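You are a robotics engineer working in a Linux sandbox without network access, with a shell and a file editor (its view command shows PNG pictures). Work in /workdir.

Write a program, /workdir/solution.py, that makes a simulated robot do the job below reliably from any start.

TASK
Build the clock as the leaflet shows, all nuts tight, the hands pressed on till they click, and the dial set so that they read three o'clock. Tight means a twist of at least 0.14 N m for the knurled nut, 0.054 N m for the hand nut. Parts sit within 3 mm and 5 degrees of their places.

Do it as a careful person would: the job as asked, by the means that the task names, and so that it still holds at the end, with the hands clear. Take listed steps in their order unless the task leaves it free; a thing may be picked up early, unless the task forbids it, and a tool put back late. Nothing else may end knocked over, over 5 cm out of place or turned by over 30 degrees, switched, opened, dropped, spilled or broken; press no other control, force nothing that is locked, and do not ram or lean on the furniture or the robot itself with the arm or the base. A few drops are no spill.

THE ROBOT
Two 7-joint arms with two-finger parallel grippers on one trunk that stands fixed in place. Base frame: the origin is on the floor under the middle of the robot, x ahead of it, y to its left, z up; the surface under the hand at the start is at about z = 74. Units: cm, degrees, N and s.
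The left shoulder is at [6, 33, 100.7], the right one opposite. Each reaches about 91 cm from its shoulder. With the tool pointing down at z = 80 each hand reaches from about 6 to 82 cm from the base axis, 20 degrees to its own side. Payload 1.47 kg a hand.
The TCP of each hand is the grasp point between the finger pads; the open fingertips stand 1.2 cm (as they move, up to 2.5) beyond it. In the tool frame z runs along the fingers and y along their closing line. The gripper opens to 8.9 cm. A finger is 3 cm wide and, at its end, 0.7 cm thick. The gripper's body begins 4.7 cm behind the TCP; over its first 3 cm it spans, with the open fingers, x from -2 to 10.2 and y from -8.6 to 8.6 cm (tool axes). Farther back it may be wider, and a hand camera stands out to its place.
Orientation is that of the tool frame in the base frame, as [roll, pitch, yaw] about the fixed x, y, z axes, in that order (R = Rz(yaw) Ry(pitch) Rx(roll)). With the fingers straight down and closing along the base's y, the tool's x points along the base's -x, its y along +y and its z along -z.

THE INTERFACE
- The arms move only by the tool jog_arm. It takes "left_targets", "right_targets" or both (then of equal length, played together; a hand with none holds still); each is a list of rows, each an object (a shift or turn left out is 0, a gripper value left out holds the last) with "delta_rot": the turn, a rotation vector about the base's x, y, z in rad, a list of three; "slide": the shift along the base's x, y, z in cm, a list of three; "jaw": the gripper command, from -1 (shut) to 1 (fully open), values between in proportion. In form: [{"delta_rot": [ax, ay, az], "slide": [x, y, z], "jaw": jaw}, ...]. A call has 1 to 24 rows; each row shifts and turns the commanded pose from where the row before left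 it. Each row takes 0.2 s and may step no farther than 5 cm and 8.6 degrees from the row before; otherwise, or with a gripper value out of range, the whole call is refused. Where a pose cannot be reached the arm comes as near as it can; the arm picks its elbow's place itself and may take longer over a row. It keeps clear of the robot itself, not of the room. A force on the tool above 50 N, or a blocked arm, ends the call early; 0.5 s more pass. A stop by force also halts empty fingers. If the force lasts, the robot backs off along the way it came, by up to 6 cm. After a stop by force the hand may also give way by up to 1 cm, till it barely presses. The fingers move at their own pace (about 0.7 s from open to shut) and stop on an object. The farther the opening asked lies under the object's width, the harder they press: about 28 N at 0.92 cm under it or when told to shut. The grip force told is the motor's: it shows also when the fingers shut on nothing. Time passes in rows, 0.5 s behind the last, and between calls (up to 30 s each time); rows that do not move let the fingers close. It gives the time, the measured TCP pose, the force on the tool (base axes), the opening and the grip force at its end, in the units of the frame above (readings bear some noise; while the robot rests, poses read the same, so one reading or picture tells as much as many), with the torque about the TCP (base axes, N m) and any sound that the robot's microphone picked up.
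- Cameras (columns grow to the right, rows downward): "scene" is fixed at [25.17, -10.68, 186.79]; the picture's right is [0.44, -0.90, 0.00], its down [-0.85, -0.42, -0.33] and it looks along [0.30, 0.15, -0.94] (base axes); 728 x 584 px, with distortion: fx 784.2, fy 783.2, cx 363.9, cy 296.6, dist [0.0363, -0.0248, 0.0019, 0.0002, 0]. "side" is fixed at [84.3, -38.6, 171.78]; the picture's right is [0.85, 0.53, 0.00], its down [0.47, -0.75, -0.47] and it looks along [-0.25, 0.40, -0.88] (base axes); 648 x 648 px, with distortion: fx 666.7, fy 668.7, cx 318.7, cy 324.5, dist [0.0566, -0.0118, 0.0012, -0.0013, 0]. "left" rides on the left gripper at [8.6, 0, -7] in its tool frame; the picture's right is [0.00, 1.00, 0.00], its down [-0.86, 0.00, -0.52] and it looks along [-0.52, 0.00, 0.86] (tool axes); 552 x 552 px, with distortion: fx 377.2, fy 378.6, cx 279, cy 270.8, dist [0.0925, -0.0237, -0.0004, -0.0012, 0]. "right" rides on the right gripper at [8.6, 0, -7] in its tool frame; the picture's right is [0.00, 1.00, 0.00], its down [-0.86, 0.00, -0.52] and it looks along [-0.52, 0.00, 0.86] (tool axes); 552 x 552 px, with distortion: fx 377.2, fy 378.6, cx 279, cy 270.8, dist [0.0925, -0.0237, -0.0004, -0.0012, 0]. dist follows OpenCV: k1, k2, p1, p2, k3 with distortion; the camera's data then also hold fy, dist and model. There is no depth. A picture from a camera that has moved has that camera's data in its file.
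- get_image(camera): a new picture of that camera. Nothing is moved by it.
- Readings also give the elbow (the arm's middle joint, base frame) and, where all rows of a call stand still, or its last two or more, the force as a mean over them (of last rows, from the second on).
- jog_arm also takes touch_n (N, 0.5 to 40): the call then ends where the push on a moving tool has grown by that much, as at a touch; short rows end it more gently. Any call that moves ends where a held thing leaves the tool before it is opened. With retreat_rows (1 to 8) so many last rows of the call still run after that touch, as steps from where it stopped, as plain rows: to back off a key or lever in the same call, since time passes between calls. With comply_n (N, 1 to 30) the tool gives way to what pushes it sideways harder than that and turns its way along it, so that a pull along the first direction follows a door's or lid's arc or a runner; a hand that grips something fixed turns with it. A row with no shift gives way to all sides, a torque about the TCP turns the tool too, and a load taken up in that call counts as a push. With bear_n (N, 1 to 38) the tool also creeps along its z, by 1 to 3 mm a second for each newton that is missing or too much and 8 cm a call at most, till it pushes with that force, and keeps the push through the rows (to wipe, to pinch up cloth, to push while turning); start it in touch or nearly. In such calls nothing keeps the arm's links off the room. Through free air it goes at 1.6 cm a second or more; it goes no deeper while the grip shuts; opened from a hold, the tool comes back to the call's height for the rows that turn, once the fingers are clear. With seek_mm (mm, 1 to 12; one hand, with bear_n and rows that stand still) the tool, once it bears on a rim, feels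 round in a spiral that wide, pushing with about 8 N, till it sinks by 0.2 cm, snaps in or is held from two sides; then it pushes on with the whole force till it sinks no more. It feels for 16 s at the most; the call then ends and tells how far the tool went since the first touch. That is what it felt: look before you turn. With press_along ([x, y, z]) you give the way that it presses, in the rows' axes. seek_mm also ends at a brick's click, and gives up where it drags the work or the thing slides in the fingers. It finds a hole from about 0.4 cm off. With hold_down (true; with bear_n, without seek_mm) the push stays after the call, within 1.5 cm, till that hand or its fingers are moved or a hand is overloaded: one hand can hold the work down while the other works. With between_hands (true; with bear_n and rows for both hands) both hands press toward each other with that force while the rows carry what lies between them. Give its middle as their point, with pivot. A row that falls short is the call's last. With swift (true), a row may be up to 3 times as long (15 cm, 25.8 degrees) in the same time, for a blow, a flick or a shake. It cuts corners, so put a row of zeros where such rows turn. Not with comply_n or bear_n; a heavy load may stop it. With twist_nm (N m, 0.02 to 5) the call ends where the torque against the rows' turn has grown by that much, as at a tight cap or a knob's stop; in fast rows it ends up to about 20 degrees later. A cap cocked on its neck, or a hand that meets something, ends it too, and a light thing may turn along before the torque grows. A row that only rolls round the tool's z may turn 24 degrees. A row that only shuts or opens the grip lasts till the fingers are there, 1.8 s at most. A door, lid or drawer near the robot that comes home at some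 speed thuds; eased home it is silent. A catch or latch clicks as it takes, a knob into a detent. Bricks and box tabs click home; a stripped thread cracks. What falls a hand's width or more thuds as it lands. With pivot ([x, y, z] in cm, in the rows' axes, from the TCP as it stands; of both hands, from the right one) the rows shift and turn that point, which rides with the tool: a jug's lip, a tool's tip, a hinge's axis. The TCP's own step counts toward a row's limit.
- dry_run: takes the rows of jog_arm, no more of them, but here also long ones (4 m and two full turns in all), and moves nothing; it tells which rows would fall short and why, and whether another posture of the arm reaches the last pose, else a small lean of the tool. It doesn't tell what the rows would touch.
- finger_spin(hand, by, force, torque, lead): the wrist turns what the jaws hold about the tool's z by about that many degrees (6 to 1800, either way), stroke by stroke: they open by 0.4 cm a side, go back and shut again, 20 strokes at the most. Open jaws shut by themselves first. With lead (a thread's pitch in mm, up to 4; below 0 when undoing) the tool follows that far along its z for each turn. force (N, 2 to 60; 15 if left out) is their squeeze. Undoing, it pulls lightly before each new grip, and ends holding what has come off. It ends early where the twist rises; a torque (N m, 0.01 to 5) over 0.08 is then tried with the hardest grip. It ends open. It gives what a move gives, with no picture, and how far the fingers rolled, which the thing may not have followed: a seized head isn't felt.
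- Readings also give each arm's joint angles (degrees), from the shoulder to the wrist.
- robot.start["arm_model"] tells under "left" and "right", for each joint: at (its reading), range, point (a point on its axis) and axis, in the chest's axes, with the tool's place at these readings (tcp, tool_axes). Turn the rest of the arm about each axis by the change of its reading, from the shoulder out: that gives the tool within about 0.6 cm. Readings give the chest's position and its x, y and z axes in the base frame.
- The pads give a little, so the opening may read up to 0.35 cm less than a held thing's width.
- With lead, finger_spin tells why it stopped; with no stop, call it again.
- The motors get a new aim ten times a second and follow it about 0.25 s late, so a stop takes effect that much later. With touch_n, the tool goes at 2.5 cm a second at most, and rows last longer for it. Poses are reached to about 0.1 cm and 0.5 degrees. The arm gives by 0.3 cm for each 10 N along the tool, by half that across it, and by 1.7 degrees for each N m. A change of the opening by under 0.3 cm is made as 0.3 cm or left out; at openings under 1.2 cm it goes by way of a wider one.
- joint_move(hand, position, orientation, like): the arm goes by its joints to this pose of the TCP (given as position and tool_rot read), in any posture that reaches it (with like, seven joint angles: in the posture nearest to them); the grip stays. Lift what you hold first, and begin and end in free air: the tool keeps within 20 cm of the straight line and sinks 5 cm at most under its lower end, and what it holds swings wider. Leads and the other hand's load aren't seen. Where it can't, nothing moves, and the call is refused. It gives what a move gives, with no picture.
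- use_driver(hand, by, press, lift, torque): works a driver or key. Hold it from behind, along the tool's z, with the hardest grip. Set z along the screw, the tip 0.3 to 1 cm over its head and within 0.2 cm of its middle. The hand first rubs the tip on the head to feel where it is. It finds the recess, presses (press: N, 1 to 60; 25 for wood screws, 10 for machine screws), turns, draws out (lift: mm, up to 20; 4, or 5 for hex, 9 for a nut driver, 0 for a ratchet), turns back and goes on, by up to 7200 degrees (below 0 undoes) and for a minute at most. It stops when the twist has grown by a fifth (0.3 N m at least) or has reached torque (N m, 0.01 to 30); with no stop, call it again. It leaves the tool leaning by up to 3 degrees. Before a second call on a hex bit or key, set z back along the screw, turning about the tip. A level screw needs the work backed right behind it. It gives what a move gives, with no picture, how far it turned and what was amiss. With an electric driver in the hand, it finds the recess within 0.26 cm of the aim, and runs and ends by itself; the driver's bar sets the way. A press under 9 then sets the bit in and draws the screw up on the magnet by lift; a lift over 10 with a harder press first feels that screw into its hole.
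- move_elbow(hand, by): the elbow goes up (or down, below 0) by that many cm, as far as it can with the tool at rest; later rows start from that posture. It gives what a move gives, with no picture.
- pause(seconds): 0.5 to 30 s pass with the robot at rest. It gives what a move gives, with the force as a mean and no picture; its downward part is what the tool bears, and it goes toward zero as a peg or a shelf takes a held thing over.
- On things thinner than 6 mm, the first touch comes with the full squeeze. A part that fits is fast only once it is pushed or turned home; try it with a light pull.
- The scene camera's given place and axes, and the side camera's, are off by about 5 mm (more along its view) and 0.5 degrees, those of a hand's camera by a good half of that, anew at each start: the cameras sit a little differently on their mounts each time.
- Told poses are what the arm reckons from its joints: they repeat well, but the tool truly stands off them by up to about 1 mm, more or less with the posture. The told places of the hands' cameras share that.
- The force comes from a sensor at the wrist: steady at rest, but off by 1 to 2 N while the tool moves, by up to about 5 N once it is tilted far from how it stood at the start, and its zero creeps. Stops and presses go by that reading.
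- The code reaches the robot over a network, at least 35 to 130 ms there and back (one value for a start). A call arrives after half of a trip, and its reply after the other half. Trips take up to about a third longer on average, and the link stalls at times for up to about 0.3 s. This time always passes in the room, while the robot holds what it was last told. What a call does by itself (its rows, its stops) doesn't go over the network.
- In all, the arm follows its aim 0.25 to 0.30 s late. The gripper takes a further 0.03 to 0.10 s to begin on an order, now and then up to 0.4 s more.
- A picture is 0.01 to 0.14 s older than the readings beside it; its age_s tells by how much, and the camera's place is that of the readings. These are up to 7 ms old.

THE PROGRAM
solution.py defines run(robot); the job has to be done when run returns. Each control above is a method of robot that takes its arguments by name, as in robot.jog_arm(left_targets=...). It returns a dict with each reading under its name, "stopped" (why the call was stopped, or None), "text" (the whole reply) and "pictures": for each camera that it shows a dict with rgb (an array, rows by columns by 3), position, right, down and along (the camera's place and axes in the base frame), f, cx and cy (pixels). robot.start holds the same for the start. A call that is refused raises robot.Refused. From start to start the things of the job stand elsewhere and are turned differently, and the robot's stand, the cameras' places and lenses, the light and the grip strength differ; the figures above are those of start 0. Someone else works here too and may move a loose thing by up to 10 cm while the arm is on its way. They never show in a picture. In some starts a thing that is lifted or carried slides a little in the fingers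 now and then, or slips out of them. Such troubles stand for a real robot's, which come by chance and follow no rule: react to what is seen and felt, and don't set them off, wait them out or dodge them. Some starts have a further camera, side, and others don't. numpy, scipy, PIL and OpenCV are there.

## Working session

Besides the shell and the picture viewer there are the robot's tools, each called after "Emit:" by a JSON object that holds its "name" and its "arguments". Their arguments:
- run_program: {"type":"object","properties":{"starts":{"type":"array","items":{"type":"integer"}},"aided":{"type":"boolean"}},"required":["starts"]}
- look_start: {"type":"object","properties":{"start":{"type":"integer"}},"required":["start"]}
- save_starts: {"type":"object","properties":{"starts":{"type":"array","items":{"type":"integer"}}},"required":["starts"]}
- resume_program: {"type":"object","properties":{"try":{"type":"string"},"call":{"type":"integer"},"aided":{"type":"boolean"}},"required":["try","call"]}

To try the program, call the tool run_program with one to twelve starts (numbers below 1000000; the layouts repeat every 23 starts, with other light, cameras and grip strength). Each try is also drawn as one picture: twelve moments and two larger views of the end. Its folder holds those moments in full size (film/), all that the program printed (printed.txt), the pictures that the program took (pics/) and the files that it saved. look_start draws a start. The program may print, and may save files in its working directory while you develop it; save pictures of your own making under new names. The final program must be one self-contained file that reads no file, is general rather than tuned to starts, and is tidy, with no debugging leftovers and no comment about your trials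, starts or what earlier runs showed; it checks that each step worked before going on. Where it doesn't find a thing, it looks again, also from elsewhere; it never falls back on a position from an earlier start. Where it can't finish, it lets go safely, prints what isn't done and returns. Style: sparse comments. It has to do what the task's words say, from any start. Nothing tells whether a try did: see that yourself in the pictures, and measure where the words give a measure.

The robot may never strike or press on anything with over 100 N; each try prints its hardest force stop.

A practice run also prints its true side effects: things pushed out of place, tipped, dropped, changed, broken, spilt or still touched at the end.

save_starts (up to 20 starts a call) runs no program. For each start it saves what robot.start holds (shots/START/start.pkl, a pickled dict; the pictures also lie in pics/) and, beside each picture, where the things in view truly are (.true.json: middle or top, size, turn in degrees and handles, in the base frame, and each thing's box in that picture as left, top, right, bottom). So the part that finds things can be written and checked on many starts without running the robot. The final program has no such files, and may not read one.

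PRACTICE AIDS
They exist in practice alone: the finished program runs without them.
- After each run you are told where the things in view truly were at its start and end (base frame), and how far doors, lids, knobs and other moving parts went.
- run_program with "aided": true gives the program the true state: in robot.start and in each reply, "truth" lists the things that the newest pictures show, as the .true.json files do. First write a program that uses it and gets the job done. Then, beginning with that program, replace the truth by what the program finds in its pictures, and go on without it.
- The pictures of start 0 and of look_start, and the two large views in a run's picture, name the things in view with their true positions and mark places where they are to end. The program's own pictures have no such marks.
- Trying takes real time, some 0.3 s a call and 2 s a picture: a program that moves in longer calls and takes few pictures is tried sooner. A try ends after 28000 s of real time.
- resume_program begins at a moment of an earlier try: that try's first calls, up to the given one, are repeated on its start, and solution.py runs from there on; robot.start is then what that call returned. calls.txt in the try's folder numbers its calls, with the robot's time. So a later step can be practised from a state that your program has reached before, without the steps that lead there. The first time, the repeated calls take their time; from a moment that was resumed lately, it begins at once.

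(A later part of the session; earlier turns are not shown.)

```bash
cd /workdir/dev; cat src/g_job.py
```

```text
# ---------------------------------------------------------------- the job

@dataclass
class Step:
    """A part's place on the plinth. Heights are those of its foot."""
    kind: str
    at: tuple
    entry: float        # just over its pin
    rest: float         # where it stops when it is put on
    seat: float = None  # where it ends after screwing or pressing
    lead: float = 0
    torque: float = 0
    turns: float = 0

    def __post_init__(self):
        self.seat = self.seat or self.rest


def nut_step(at, stud_top):
    return Step("knurled nut", at, stud_top, stud_top - 0.63, stud_top - 1.22, 1.0, 0.22, 5.8)


STEPS = [Step(kind, at, 11.5 if at == CENTRE_PIN else 6.6, 2.5) for kind, at in PINS.items()] + [
    Step("front plate", CENTRE_PIN, 11.5, 6.8),
    nut_step(PILLARS[0], 8.4), nut_step(PILLARS[1], 8.4),
    Step("bell", BELL_PILLAR, 6.3, 4.6), nut_step(BELL_PILLAR, 7.65),
    Step("chapter ring", CENTRE_PIN, 8.5, 8.0),
    Step("hour hand", CENTRE_PIN, 11.5, 8.7, 8.5), Step("minute hand", CENTRE_PIN, 11.5, 9.7, 9.5),
    Step("hand nut", CENTRE_PIN, 11.5, 11.05, 10.55, 0.8, 0.11, 6.0),
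]
OVER_PINS = 12.7
SEEN = 0.25


class Job:
    def __init__(self, robot):
        self.arms = [Arm(robot, side) for side in ("left", "right")]
        self.todo = list(STEPS)
        self.plinth = self.ground = None
        self.loose, self.fitted = [], []
        self.stale = True

    def other(self, arm):
        return self.arms[arm is self.arms[0]]

    # -------- what is where

    def survey(self):
        """Looks at the whole table from above with both hands."""
        for arm in sorted(self.arms, key=lambda arm: -abs(arm.pose[1, 3])):
            arm.park()
        views = []
        for arm in self.arms:
            arm.grip(OPEN)
            outer = arm.home[1, 3]
            ys = np.linspace(outer, np.sign(outer) * 9, 3)
            pictures = [arm.picture()]
            for x, y in [(42, y) for y in ys[1:]] + [(73, y) for y in ys[::-1]]:
                arm.swing(arm.lookout(x, y))
                pictures.append(arm.picture())
            arm.swing(arm.home)
            if arm.mount is None:
                arm.green = table_colour(pictures)
                mount, score = camera_mount(pictures, arm.green)
                arm.mount = mount if score > 0.5 else CAMERA
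            views += [arm.view(picture) for picture in pictures]
        things = take_stock([step.kind for step in self.todo], views)
        plinth = next((thing for thing in things if thing.kind == "plinth"), None)
        if plinth is None:
            raise Setback("the plinth is not to be seen")
        self.plinth, self.loose = plinth, [thing for thing in things if thing is not plinth]
        self.ground = Ground(views, things + self.built())

    def built(self):
        return [Thing(thing.kind, self.plinth.pose @ thing.pose) for thing in self.fitted]

    def large(self):
        return [self.plinth] + [thing for thing in self.loose if thing.kind in LARGE]

    def obstacles(self, near, but=None):
        things = [self.plinth, *self.built(), *(thing for thing in self.loose if thing is not but)]
        cloud = np.vstack([self.ground.cloud] + [thing.cloud() for thing in things])
        return cloud if near is None else cloud[np.linalg.norm(cloud[:, :2] - near[:2], axis=1) < 34]

    def goal(self, step, height, yaw=0):
        return self.plinth.pose @ shift(*step.at, height) @ turn(Z, yaw)

    def track_plinth(self, arm, views):
        """Measures the plinth anew and tells how far it has moved."""
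        shape, before = self.plinth.shape, self.plinth.pose
        hidden = [thing.cloud() for thing in self.built()]
        views = [view.without(hidden + ([apply(view.tool, arm.held.cloud())] if arm.held else [])) for view in views]
        start = shift(z=TABLE - before[2, 3]) @ before
        pose, score = fit(shape, start, views, (0.3, 0.3, 0.15, 0, 0, 1.5), (0.2, 0.1, 0.05), trust=0.001)
        if score < 0.45:
            found = search("plinth", views, [], cells_near(before[:3, 3]), keep=2)
            if found and found[0].score > score + 0.05:
                pose, score = fit(shape, found[0].pose, views, (0.2, 0.2, 0.15, 0, 0, 1), (0.1, 0.05), trust=0.001)
        if score < SEEN:
            raise Setback("the plinth is not where it was")
        self.plinth = Thing("plinth", pose, score)
        return apart(before, pose) + 10 * np.linalg.norm(rotation_between(before, pose))

    def track(self, thing, views):
        """Measures a loose part anew and tells whether it lies as before."""
        kind, large = thing.kind, self.large()
        found = settle(kind, thing.pose, views, tops_under(kind, thing.middle, large), 0.6)
        if kind in HUBS and 30 < tilt(thing.pose) < 150:
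            found = identify(kind, found.pose, views, tops_under(kind, thing.middle, large))
        if found.score < max(SEEN, 0.7 * thing.score):
            others = [other for other in self.loose if other is not thing and other.kind not in LARGE]
            cells = cells_near(thing.middle)
            for toppled in (False, True):
                rivals = [rival for rival in search(kind, views[-1:], large, cells, toppled)
                          if all(np.linalg.norm((rival.middle - other.middle)[:2]) > 1.5 for other in others)]
                found = max([found] + rivals, key=Thing.credit)
                if found.score > 0.45:
                    break
        if found.score < SEEN:
            raise Setback(f"the {kind} is not where it was seen")
        shifted = np.linalg.norm(found.middle - thing.middle)
        turned = np.degrees(np.linalg.norm(rotation_between(thing.pose, found.pose)))
        thing.pose, thing.score = found.pose, found.score
        return shifted < 1.0 and turned < 10

    def gauge(self, arm, view, leaning=False):
        """Measures how the part sits in the fingers."""
        self.check_hold(arm)
        held, grip = arm.held, GRIPS[arm.held.kind]
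        pose = view.tool @ held.pose
        across = np.cross(view.tool[:3, 1], pose[:3, 2])
        across /= np.linalg.norm(across)
        axes = frame(apply(view.tool, (0, 0, tip(grip.width) - 0.5)),
                     np.c_[across, np.cross(pose[:3, 2], across), pose[:3, 2]])
        views = windows(held.shape, pose, [view])
        spin, sway = held.shape.period and 1.0, 4 if grip.high - grip.low < 0.8 else 1
        grains = grains_for(held.kind, pose, views, 1.0)[-3:]
        spread = (0.2, 0.1, 0.1, sway, 3, 2 * spin) if leaning else (0.12, 0.05, 0, 0, 0, 1.5 * spin)
        pose, held.score = fit(held.shape, pose, views, spread, grains, axes)
        held.pose = inverse(view.tool) @ pose

    def recheck(self, arm, view):
        self.check_hold(arm)

    def check_hold(self, arm):
        if abs(arm.read("opening") - GRIPS[arm.held.kind].width) > 0.4:
            kind, arm.held = arm.held.kind, None
            raise Setback(f"the {kind} is not in the fingers")

    # -------- planning

    def fitting_costs(self, arm, step, tools):
        grip, axis = GRIPS[step.kind], self.goal(step, 0)[:3, 3]
        cloud = self.obstacles(axis)
        cloud = cloud[np.linalg.norm(cloud[:, :2] - axis[:2], axis=1) > 0.85]
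        beside = [shift(z=OVER_PINS - step.seat) @ tools]
        return tool_costs(arm, self.other(arm), tools, beside, grip.width, grip.width + 0.9, cloud)

    def plan_pick(self, thing, step):
        """The arm and the grasp: one that also fits the part if there is one, else one that stands it up nearer."""
        grip, shape = GRIPS[thing.kind], thing.shape
        holds, pitches, costs = grasps(thing)
        tools = thing.pose @ holds
        leans = np.degrees(np.arccos(np.clip(-tools[:, 2, 2], -1, 1)))
        cloud, options = self.obstacles(thing.middle, but=thing), []
        for arm in self.arms:
            picking, use = np.full(len(holds), np.inf), leans < 62
            if use.any():
                beside = [tools[use] @ shift(z=-LOOK_BACK), shift(z=LIFT) @ tools[use]]
                picking[use] = tool_costs(arm, self.other(arm), tools[use], beside, grip.width, grip.opening, cloud)
            picking += costs + leans / 30 + 0.2 * (apart(arm.pose, arm.home) < 1)
            fitting, use = np.full(len(holds), np.inf), np.abs(pitches) <= grip.steepest
            for yaw in range(0, 360, shape.period or 360):
                fitting[use] = np.minimum(fitting[use], self.fitting_costs(
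                    arm, step, self.goal(step, step.seat, yaw) @ holds[use]))
            if not shape.period:
                fitting = np.array([fitting[pitches == pitch].min() for pitch in pitches])
            direct = picking + fitting + np.abs(pitches) / 8
            options.append((direct.min(), arm, holds[direct.argmin()], True))
            for pitch in PITCHES:
                staged = np.where(pitches == pitch, picking + abs(pitch) / 30 + (14 if grip.offset else 7), np.inf)
                options.append((staged.min(), arm, holds[staged.argmin()], False))
        for cost, arm, hold, direct in sorted(options, key=lambda option: option[0]):
            if np.isfinite(cost) and (direct or self.free_spot(arm, step, inverse(hold), thing) is not None):
                return cost, arm, hold
        return np.inf, None, None

    def plan_fit(self, arm, step):
        """The yaw on the plinth at which the held part is best put on, or None."""
        period = arm.held.shape.period
        yaws = np.arange(0, 360, period or 10)
        tools = np.array([self.goal(step, step.seat, yaw) for yaw in yaws]) @ inverse(arm.held.pose)
        costs = self.fitting_costs(arm, step, tools)
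        lean = 180 - tilt(tools[0])
        return yaws[costs.argmin()] if np.isfinite(costs.min()) and lean < GRIPS[step.kind].steepest + 4 else None

    def free_spot(self, arm, step, in_hand, but=None):
        """An upright pose on the bare table for a part held so, in easy reach of the arm that will fit it."""
        grip, shape, target = GRIPS[step.kind], SHAPES[step.kind], self.goal(step, 0)[:2, 3]
        cloud = self.obstacles(None, but)
        fitter = min(self.arms, key=lambda arm: np.linalg.norm(arm.shoulder - target))
        cells = CELLS[self.ground.bare & (CELLS % 3 == 0).all(1) & (CELLS[:, 0] > 27 + shape.radius)]
        room = cKDTree(cloud[:, :2]).query(cells)[0] - shape.radius
        distance = np.linalg.norm(cells - fitter.shoulder, axis=1)
        costs = (np.maximum(0, 5 - room) / 2 + np.maximum(0, np.abs(distance - 47) - 10) / 4
                 + np.linalg.norm(cells - target, axis=1) / 40)
        usable = np.flatnonzero((room > 1.5) & (distance < 66) & (np.abs(cells[:, 1]) < 45))
        for batch in np.array_split(usable[np.argsort(costs[usable])][:120], 10):
            if len(batch):
                spots = np.array([shift(*cell, TABLE) @ turn(Z, yaw) for cell in cells[batch] for yaw in range(0, 360, 30)])
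                tools = spots @ inverse(in_hand)
                beside = [shift(z=LIFT) @ tools, tools @ shift(z=-LIFT)]
                total = tool_costs(arm, self.other(arm), tools, beside, grip.width, grip.opening, cloud)
                if np.isfinite(total.min()):
                    return spots[(total + np.repeat(costs[batch], 12)).argmin()]
        return None

    # -------- moving parts

    def pick(self, step):
        """Takes up a loose part for this step and returns the arm that holds it."""
        plans = [(*self.plan_pick(thing, step), thing) for thing in self.loose if thing.kind == step.kind]
        if not plans:
            raise Setback(f"no {step.kind} is to be seen")
        _, arm, hold, thing = min(plans, key=lambda plan: plan[0] - 8 * plan[3].credit())
        grip = GRIPS[step.kind]
        for _ in range(4):
            if arm is None:
                raise Setback(f"the {step.kind} cannot be grasped where it lies")
            self.other(arm).park()
            arm.travel(thing.pose @ hold @ shift(z=-LOOK_BACK), opening=OPEN)
            views = [arm.look()]
            if self.track(thing, views):
                arm.go(thing.pose @ hold @ shift(z=-4.5), opening=grip.opening)
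                if self.track(thing, views + [arm.look()]):
                    break
            _, arm, hold = self.plan_pick(thing, step)
        else:
            raise Setback(f"the {step.kind} does not lie still")
        grasp = thing.pose @ hold
        arm.go(grasp @ shift(z=-3.5))
        arm.go(grasp, step=0.7, touch_n=7)
        arm.grip(0)
        self.loose.remove(thing)
        arm.held = Thing(step.kind, inverse(hold))
        self.gauge(arm, arm.look(), tilt(thing.pose) > 1)
        arm.go(shift(z=LIFT) @ grasp, step=1.0)
        self.recheck(arm, arm.look())
        return arm

    def set_down(self, arm, step):
        """Stands the held part upright on a free spot of the table."""
        spot = self.free_spot(arm, step, arm.held.pose)
        if spot is None:
            raise Setback(f"there is no room to put the {step.kind} down")
        arm.travel(shift(z=LIFT) @ spot @ inverse(arm.held.pose))
        self.recheck(arm, arm.look())
        tool = spot @ inverse(arm.held.pose)
        arm.go(shift(z=1.0) @ tool, step=1.5)
        arm.glide(shift(z=0.03) @ tool, step=0.25, touch_n=4)
        self.let_go(arm, GRIPS[step.kind].opening)
        self.loose.append(Thing(step.kind, spot, 0.5))
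        arm.go(arm.pose @ shift(z=-LIFT), step=1.2)

    def let_go(self, arm, opening):
        arm.held = None
        arm.grip(opening)

    def fetch(self, step):
        """Brings the part over its pin; returns the arm and the part's yaw on the plinth."""
        for _ in range(4):
            arm = self.pick(step)
            for _ in range(3):
                if (yaw := self.plan_fit(arm, step)) is None:
                    break
                arm.travel(self.goal(step, OVER_PINS, yaw) @ inverse(arm.held.pose))
                view, before = arm.look(), arm.held.pose
                self.recheck(arm, view)
                moved = self.track_plinth(arm, [view])
                if moved < 1.5 and np.degrees(np.linalg.norm(rotation_between(before, arm.held.pose))) < 4:
                    return arm, yaw, view
            self.set_down(arm, step)
        raise Setback(f"no grasp was found with which the {step.kind} can be fitted")

    def height(self, arm):
        return (inverse(self.plinth.pose) @ arm.pose @ arm.held.pose)[2, 3]

    def aim(self, arm, step, yaw, height):
        return self.goal(step, height, yaw) @ inverse(arm.held.pose)

    def lower(self, arm, step, yaw):
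        """Lets the part down its pin under a light push; tells whether it got to its rest."""
        push = {"bear_n": 4, "press_along": [0, 0, -1]}
        remedies = ["seek", "wiggle", "seek", "wiggle"]
        for _ in range(14):
            before = self.height(arm)
            rows = int(np.clip(6 * (before - step.rest) + 2, 4, 24))
            arm.jog([{}] * rows, comply_n=2, **push)
            self.check_hold(arm)
            height = self.height(arm)
            if height < step.rest + 0.22:
                return True
            if before - height > 0.15:
                continue
            if not remedies:
                break
            if remedies.pop(0) == "seek" and height > step.entry - 0.35:
                arm.jog([{}] * 3, seek_mm=3, **push)
            else:
                swing = np.radians(0.6 if step.kind in LARGE else 2.0)
                pivot = (arm.pose @ arm.held.pose)[:3, 3] - arm.pose[:3, 3]
                rows = [{"delta_rot": [0, 0, way * swing]} for way in [1] * 4 + [-1] * 8 + [1] * 4]
                arm.jog(rows, comply_n=2, pivot=pivot.tolist(), **push)
        return self.height(arm) < step.rest + 0.45

    def put_on(self, arm, step, yaw, view):
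        """Puts the held part on its pin, and keeps hold of it."""
        views = [view]
        for _ in range(3):
            arm.go(self.aim(arm, step, yaw, OVER_PINS))
            arm.go(self.aim(arm, step, yaw, step.entry + 0.8), step=0.8, touch_n=6)
            views.append(arm.look())
            self.recheck(arm, views[-1])
            if self.track_plinth(arm, views) > 1.0:
                views = []
                continue
            arm.go(self.aim(arm, step, yaw, step.entry + 0.7), self.aim(arm, step, yaw, step.entry + 0.25), step=0.4)
            if self.lower(arm, step, yaw):
                return
            arm.jog([{"slide": [0, 0, 0.4]}] * int((step.entry + 1.2 - self.height(arm)) / 0.4 + 1), comply_n=2)
            arm.go(shift(z=OVER_PINS - self.height(arm)) @ arm.pose)
            views = [arm.look()]
            self.recheck(arm, views[0])
            self.track_plinth(arm, views)
        raise Setback(f"the {step.kind} does not go onto its pin")

    def withdraw(self, arm, step):
        """Opens the fingers and lifts them over the pins."""
        grip = GRIPS[step.kind]
        self.let_go(arm, grip.width + 0.9)
        arm.go(shift(z=2.0) @ arm.pose, step=0.8)
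        arm.go(shift(z=OVER_PINS - step.seat - 2.0) @ arm.pose, opening=max(4.5, grip.width + 0.9))

    def inspect(self, arm, step, yaw, height):
        """How the part sits on the plinth, or None if it is not to be seen there."""
        view = arm.look()
        self.track_plinth(arm, [view])
        shape, goal = SHAPES[step.kind], self.goal(step, height, yaw)
        views = windows(shape, goal, [view])
        grains = grains_for(step.kind, goal, views, 0.6)
        if shape.period and step.kind not in LARGE:
            goal = best_yaw(shape, goal, views, np.arange(-180, 180, 2), 0.1)
        pose, score = fit(shape, goal, views, (0.05, 0.05, 0.3, 0, 0, shape.period and 2), grains)
        return Thing(step.kind, inverse(self.plinth.pose) @ pose, score) if score > 0.05 else None

    def screw(self, arm, step):
        rolled = 0
        while rolled < 360 * (step.turns + 3):
            stopped = arm.command("finger_spin", hand=arm.side, by=1800, lead=step.lead, torque=step.torque)
            rolled += abs(arm.reply["fingers rolled"])
            if stopped:
                break
        return rolled, stopped

    def true_up(self, arm, step, hold, seen):
        """Turns a part on its pin till it points as the leaflet shows."""
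        for _ in range(4):
            error = wrap(heading(seen.pose))
            if abs(error) < 1.8:
                return seen
            grip, turned = GRIPS[step.kind], np.clip(error, -40, 40)
            rest = self.goal(step, step.rest + 0.05, turned)
            arm.go(shift(z=3) @ rest @ hold, opening=grip.width + 0.9)
            arm.go(rest @ hold, step=0.7, touch_n=6)
            arm.grip(0)
            arm.go(*(rest @ turn(Z, -turned * share) @ hold for share in (0.25, 0.5, 0.75, 1)))
            self.withdraw(arm, step)
            if (seen := self.inspect(arm, step, 0, step.rest)) is None:
                break
        raise Setback(f"the {step.kind} does not point the right way")

    def press(self, arm, step):
        """Presses a hand home with the fingertips on its boss; tells whether it clicked."""
        gap = 0.75
        x, y = arm.pose[:2, 0]
        boss = frame(self.goal(step, step.rest + 1.0)[:3, 3]) @ aimed(np.degrees(np.arctan2(y, x))) @ shift(z=-tip(gap))
        arm.go(shift(z=3.2) @ boss, opening=1.5)
        arm.go(shift(z=0.4) @ boss, step=1.0)
        arm.grip(gap)
        for force in (8, 16, 24, 32, 38):
            arm.jog([{}] * 5, bear_n=force)
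            if clicked := "snap" in str(arm.reply.get("heard")):
                break
        arm.go(shift(z=0.8) @ arm.pose, step=0.5)
        self.withdraw(arm, step)
        return clicked

    def perform(self, step):
        arm, yaw, view = self.fetch(step)
        self.put_on(arm, step, yaw, view)
        hold = inverse(arm.held.pose)
        if step.lead:
            rolled, stopped = self.screw(arm, step)
            print("   rolled", rolled, stopped)
        self.withdraw(arm, step)
        seen = self.inspect(arm, step, yaw, step.seat if step.lead else step.rest)
        if seen is None:
            raise Setback(f"the {step.kind} is not on its pin")
        if SHAPES[step.kind].period and step.kind not in LARGE:
            seen = self.true_up(arm, step, hold, seen)
        if step.seat < step.rest and not step.lead:
            print("   clicked", self.press(arm, step))
            seen = self.inspect(arm, step, yaw, step.seat)
        self.fitted.append(Thing(step.kind, shift(*step.at, step.seat) @ turn(Z, yaw)))

    def recover(self, step):
        for arm in self.arms:
            if arm.held:
                self.set_down(arm, step)
            elif arm.mount is not None and apart(arm.pose, arm.home) > 1:
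                arm.grip(min(OPEN, arm.read("opening") + 1.0))
                arm.glide(arm.pose @ shift(z=-LIFT), step=1.0)

    def build(self):
        setbacks = 0
        while self.todo and setbacks < 5:
            step = self.todo[0]
            try:
                if self.stale:
                    self.recover(step)
                    self.survey()
                    self.stale = False
                self.perform(step)
                self.todo.pop(0)
                setbacks = 0
                print(f"fitted the {step.kind}")
            except Setback as setback:
                print(f"setback: {setback}")
                setbacks, self.stale = setbacks + 1, True
        if self.todo:
            self.recover(self.todo[0])
        for arm in self.arms:
            arm.park()
        print("not done: " + ", ".join(step.kind for step in self.todo) if self.todo else "the clock is built")


def run(robot):
    Job(robot).build()
```

```bash
cd /workdir/dev; cat hook.py; echo ------; cat reports.py; echo ------; cat build.sh; cat ed.py; cat tr.sh; echo -----; cat rv.py; echo ----; ls ../runs | tail -30; nproc; free -g; df -h /workdir
```

```text
# ================================================================ development hook
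import pickle, time, traceback, json, os, resource
CFG = json.load(open('/workdir/dev/cfg.json'))
np.set_printoptions(precision=2, suppress=True, linewidth=200)
_NAME = {'clock plinth': 'plinth', 'wheel board': 'board', 'spring barrel': 'barrel', 'clock anchor': 'anchor', 'clock bell': 'bell'}
_T = open('trace.txt', 'w', buffering=1)
_S = dict(n=0, t=0, truth=[], pics=0, depth=0, all=[])
_print = print
def note(*a): _print(*a, file=_T)
def print(*a):
    note('##', *a)
    if not str(a[0]).startswith(('fitted', '  ')): _print('[%d %.0fs]' % (_S['n'], _S['t']), *a)

class Proxy:
    def __init__(s, robot, start): s.r, s.start, s.Refused = robot, start, robot.Refused
    def __getattr__(s, name):
        def call(**k):
            try: r = getattr(s.r, name)(**k)
            except s.Refused as e:
                note('   .refused', name, e); raise
            _S['n'] += 1; _S['t'] = r.get('t', _S['t'])
            if name == 'get_image':
                _S['pics'] += 1; _S['truth'] = [t for t in r.get('truth') or [] if 'centre' in t]; _S['all'] += _S['truth']
                p = r['pictures'][k['camera']]; p['n'] = _S['n']
                pickle.dump((dict(p, rgb=cv2.imencode('.png', p['rgb'])[1]), _S['truth'], {q: v for q, v in r.items() if q not in ('pictures', 'truth', 'text')}), open('p%04d.pkl' % _S['n'], 'wb'))
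                note('   .%d pic %s' % (_S['n'], k['camera']))
                return r
            h = k.get('hand') or ('left' if 'left_targets' in k else 'right')
            rows = k.get(h + '_targets', [])
            o = {q: (np.round(v, 1).tolist() if isinstance(v, list) else v) for q, v in k.items() if q not in ('hand', h + '_targets', 'orientation', 'position', 'like', 'press_along')}
            note('   .%d %.0fs %s %s%d %s p%s F%s w%.2f J%s %s %s' % (_S['n'], _S['t'], name[:5], h[0], len(rows), o or '', np.array(r[h + '_position']), np.array(r[h + '_force']).round(1), r[h + '_opening'],
                 np.array(r[h + '_joint angles']).round().astype(int).tolist(), 'STOP ' + r['stopped'] if r['stopped'] else '', 'HEARD ' + str(r['heard']) if r.get('heard') else ''))
            if name == 'finger_spin' or 'seek_mm' in k: note('    ', {q: v for q, v in r.items() if q not in ('text', 'pictures', 'truth', 't', 'stopped') and not q.startswith(('left', 'right', 'chest'))})
            return r
        return call

def versus(kind, pose, pool=None):
    sh = SHAPES[kind]; c = (sh.cloud.min(0) + sh.cloud.max(0)) / 2; p = apply(pose, c)
    C = [t for t in (pool or _S['truth']) if _NAME.get(t['name'], t['name']) == kind]
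    o = '%s at %s y%.0f t%.0f' % (kind, pose[:3, 3], heading(pose), tilt(pose))
    if not C: return o
    t = min(C[::-1], key=lambda t: np.linalg.norm(p - t['centre']))
    return o + ' | err %s y%.1f true tilt %s foot %s' % (p - t['centre'], wrap(heading(pose) - t['yaw'], sh.period) if sh.period else 0, t['tilt'], t['foot_top_z'][0])

def after(cls, name, report):
    old = getattr(cls, name)
    def new(self, *a, **k):
        t0 = time.process_time(); out = old(self, *a, **k)
        note('%s(%.1fs):' % (name, time.process_time() - t0), report(self, out, *a, **k)); return out
    setattr(cls, name, new)

exec(open('/workdir/dev/reports.py').read())

def snapshot(job):
    robots = [a.robot for a in job.arms]
    for a in job.arms: a.robot = None; a.reply = {k: v for k, v in a.reply.items() if k not in ('pictures',)}
    pickle.dump({k: ([dict(a.__dict__, held=None) for a in v] if k == 'arms' else plain(v)) for k, v in job.__dict__.items()}, open('state%d.pkl' % _S['n'], 'wb'))
    for a, r in zip(job.arms, robots): a.robot = r
def plain(v):
    if isinstance(v, list): return [plain(x) for x in v]
    if isinstance(v, (Thing, Step, Ground)): return ('@', type(v).__name__, {k: plain(x) for k, x in v.__dict__.items()})
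    return v
def unplain(v):
    if isinstance(v, list): return [unplain(x) for x in v]
    if isinstance(v, tuple) and v and isinstance(v[0], str) and v[0] == '@':
        o = object.__new__(globals()[v[1]]); o.__dict__.update({k: unplain(x) for k, x in v[2].items()}); return o
    return v
_perform = Job.perform
def perform(self, step):
    note('\n=== %s (call %d, %.0fs, cpu %.0f)' % (step.kind, _S['n'], _S['t'], time.process_time())); snapshot(self)
    if len(STEPS) - len(self.todo) >= CFG.get('until', 99): raise KeyboardInterrupt
    return _perform(self, step)
Job.perform = perform

def run(robot):
    try:
        if 'arm_model' in robot.start and not CFG.get('state'): job = Job(Proxy(robot, robot.start))
        else:
            st = pickle.load(open('/workdir/runs/' + CFG['state'], 'rb')); job = object.__new__(Job); px = Proxy(robot, robot.start)
            _S['n'] = int(CFG['state'].split('state')[1][:-4])
            job.__dict__.update({k: unplain(v) for k, v in st.items()}); job.arms = [object.__new__(Arm) for _ in range(2)]
            job.todo = STEPS[-len(job.todo):]
            for a, d in zip(job.arms, st['arms']): a.__dict__.update(d); a.robot = px
        job.build()
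    except KeyboardInterrupt: pass
    except Exception:
        note(traceback.format_exc()); _print(traceback.format_exc()[-700:])
    _print('calls %d pics %d sim %.0fs cpu %.0fs mem %dMB' % (_S['n'], _S['pics'], _S['t'], time.process_time(), resource.getrusage(0).ru_maxrss / 1024))
------
after(Job, 'survey', lambda j, o: ''.join('\n   s%.2f ' % t.score + versus(t.kind, t.pose, _S['all']) for t in [j.plinth] + j.loose))
after(Job, 'track_plinth', lambda j, o, arm, views: 'moved %.2f s%.2f ' % (o, j.plinth.score) + versus('plinth', j.plinth.pose))
after(Job, 'track', lambda j, o, t, views: '%s s%.2f ' % (o, t.score) + versus(t.kind, t.pose))
after(Job, 'gauge', lambda j, o, arm, view, *a: 's%.2f inhand %s lean %.1f ' % (arm.held.score, arm.held.pose[:3, 3], 180 - tilt(arm.held.pose)) + versus(arm.held.kind, view.tool @ arm.held.pose))
after(Job, 'plan_pick', lambda j, o, t, step: 'cost %.1f %s pitch %s' % (o[0], o[1] and o[1].side, o[1] and round(180 - tilt(o[2]))))
after(Job, 'inspect', lambda j, o, arm, step, yaw, h: 'None' if o is None else 's%.2f dz %.2f yaw %.1f ' % (o.score, o.pose[2, 3] - h, heading(o.pose)) + versus(o.kind, j.plinth.pose @ o.pose))
after(Job, 'lower', lambda j, o, arm, step, yaw: '%s dz %.2f' % (o, j.height(arm) - step.rest))
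def _re(j, o, arm, view):
    h = arm.held; P = view.tool @ h.pose; W = windows(h.shape, P, [view]); g = grains_for(h.kind, P, W, 1.0)[-3:]
    Q, s = fit(h.shape, P, W, (.2, .05, 0, 0, 0, h.shape.period and 2), g, frame(P[:3, 3], view.tool[:3, :3]))
    return 's%.2f d%s ' % (s, (inverse(view.tool) @ Q - h.pose)[:2, 3]) + versus(h.kind, P)
after(Job, 'recheck', _re)
if CFG.get('nospin'):
    def _screw(self, arm, step): return 0, 'skipped'
    Job.screw = _screw
------
#!/bin/bash
# build.sh [dev]: concatenates src/*.py into dev/clock.py and solution.py
cd /workdir/dev; cat src/*.py > clock.py
if [ "$1" = dev ]; then cat clock.py hook.py > ../solution.py; elif [ "$1" = final ]; then cp clock.py ../solution.py; fi
import sys
def sub(f,*pairs):
    p='/workdir/dev/'+(f if '.' in f else 'src/'+{'a':'a_base','b':'b_shapes','c':'c_vision','d':'d_find','e':'e_arm','f':'f_plan','g':'g_job'}[f]+'.py'); s=open(p).read()
    for a,b in zip(pairs[::2],pairs[1::2]):
        if isinstance(a,tuple):
            i=s.index(a[0]); j=s.index(a[1],i+1) if a[1] else len(s); s=s[:i]+b+s[j:]
        else:
            assert s.count(a)==1,(s.count(a),a); s=s.replace(a,b)
    open(p,'w').write(s)
#!/bin/bash
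# tr.sh run from to : trace lines between two call numbers
awk -v a=$2 -v b=$3 '/^   \.[0-9]+ /{n=substr($1,2)+0} n>=a&&n<=b' /workdir/runs/$1/trace.txt | grep -v '^   s0\|^$\| pic ' | sed "s/ J\[[^]]*\]//; s/'//g; s/\[ */[/g; s/ *\]/]/g; s/  */ /g; s/([0-9.]*s)//" | cut -c1-${4:-150}
-----
# helpers for looking into a run's folder
from clock import *
import pickle,glob,sys,time,json,os
from sheet import sheet,crop
np.set_printoptions(precision=2,suppress=True,linewidth=170)
NAME={'clock plinth':'plinth','wheel board':'board','spring barrel':'barrel','clock anchor':'anchor','clock bell':'bell'}
def rundir(r): return glob.glob(f'/workdir/runs/{r}')[0] if '_' in str(r) else sorted(glob.glob(f'/workdir/runs/*_start{r}'))[-1]
_st={}
def state(r,n=None):
    d=rundir(r); fs=sorted(glob.glob(d+'/state*.pkl'),key=lambda f:int(f.split('state')[-1][:-4]))
    f=[x for x in fs if n is None or int(x.split('state')[-1][:-4])<=n]; f=f[-1] if f else fs[0]
    if f not in _st: _st[f]=pickle.load(open(f,'rb'))
    return _st[f]
def pic(r,n):
    d=rundir(r); p,T,rep=pickle.load(open(d+'/p%04d.pkl'%n,'rb')); p['rgb']=cv2.imdecode(p['rgb'],1)
    import re; w={'l':OPEN,'r':OPEN}
    for l in open(d+'/trace.txt'):
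        if m:=re.match(r'   \.\d+ \d+s \S+ ([lr])\d+ .* w([\d.]+) J',l): w[m[1]]=float(m[2])
        if l.startswith('   .%d pic'%n): side=l.split()[-1]; break
    a=state(r)['arms'][side=='right']
    for t in T: t['kind']=NAME.get(t['name'],t['name'])
    v=View(p,a['mount'],a['green'],w[side[0]],side); v.T=T; v.rep=rep
    return v
def true_pose(v,kind,near=None):
    C=[t for t in v.T if t['kind']==kind]
    if not C: return None
    t=min(C,key=lambda t:0 if near is None else np.linalg.norm(np.subtract(t['centre'],near)))
    sh=SHAPES[kind]; c=(sh.cloud.min(0)+sh.cloud.max(0))/2
    return frame(t['centre'])@turn(Z,t['yaw'])@frame(-c)
def overlay(v,shape,pose,size=300,label=None,r=None):
    E=shape.edges; eye=apply(inverse(pose),v.pose[:3,3])-E[:,:3]; k=((eye*E[:,6:9]).sum(1)>0)^((eye*E[:,9:12]).sum(1)>0)
    u=v.pixels(apply(pose,E[k,:3])); c=(u.max(0)+u.min(0))/2; r=r or np.ptp(u,axis=0).max()*.65+4
    im=crop(v.rgb,c,r,size,label)
    for q in (u-c)*size/2/r+size/2: cv2.circle(im,tuple(np.round(q*16).astype(int)),16,(255,0,255),-1,cv2.LINE_AA,4)
    return im
def show(ims,cols=None): sheet(ims,cols or min(len(ims),3),'/workdir/view/a.png')
def pics(r): return sorted(int(f[-8:-4]) for f in glob.glob(rundir(r)+'/p[0-9]*.pkl'))
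def survey_views(r): return [pic(r,n) for n in pics(r)[:12]]
def all_truth(V):
    out=[]
    for v in V:
        for t in v.T:
            if not any(o['name']==t['name'] and np.linalg.norm(np.subtract(o['centre'],t['centre']))<.5 for o in out): out.append(t)
    return out
KINDS=[s.kind for s in STEPS]
import truth as TR
def unplain(v):
    if isinstance(v,list): return [unplain(x) for x in v]
    if isinstance(v,tuple) and v and isinstance(v[0],str) and v[0]=='@':
        o=object.__new__(globals()[v[1]]); o.__dict__.update({k:unplain(x) for k,x in v[2].items()}); return o
    return v
def job(r,n=None):
    st=state(r,n); j=object.__new__(Job); j.__dict__.update({k:unplain(v) for k,v in st.items()}); j.arms=[object.__new__(Arm) for _ in range(2)]
    j.todo=STEPS[-len(j.todo):]
    for a,d in zip(j.arms,st['arms']): a.__dict__.update(d)
    return j
def topmap(j,k=6):
    im=np.zeros((len(CELL_XS)*k,len(CELL_YS)*k,3),np.uint8); im[...,1]=cv2.resize(j.ground.bare.reshape(len(CELL_XS),-1).astype(np.uint8)*70,None,fx=k,fy=k,interpolation=0)
    def put(c,col):
        for p in c: cv2.circle(im,(int((p[1]-CELL_YS[0]+.5)*k),int((p[0]-CELL_XS[0]+.5)*k)),1,col(p),-1)
    put(j.ground.cloud,lambda p:(255,int(min(255,(p[2]-74)*12)),0))
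    for t in [j.plinth]+j.loose: put(t.cloud(),lambda p:(90,140,255))
    return np.ascontiguousarray(im[::-1,::-1])
----
006_start20
007_start57
007_start59
007_start60
008_start46
008_start47
008_start48
008_start49
008_start50
008_start51
008_start52
008_start58
008_start61
008_start63
008_start64
008_start67
009_start58
010_start58
011_start58
012_start58
013_start46
013_start48
013_start51
013_start58
014_start46
014_start48
014_start50
014_start51
014_start52
014_start58
2
               total        used        free      shared  buff/cache   available
Mem:               3           0           3           0           0           3
Swap:              0           0           0
Filesystem      Size  Used Avail Use% Mounted on
/dev/vda        252G  3.5G   78G   5% /
```

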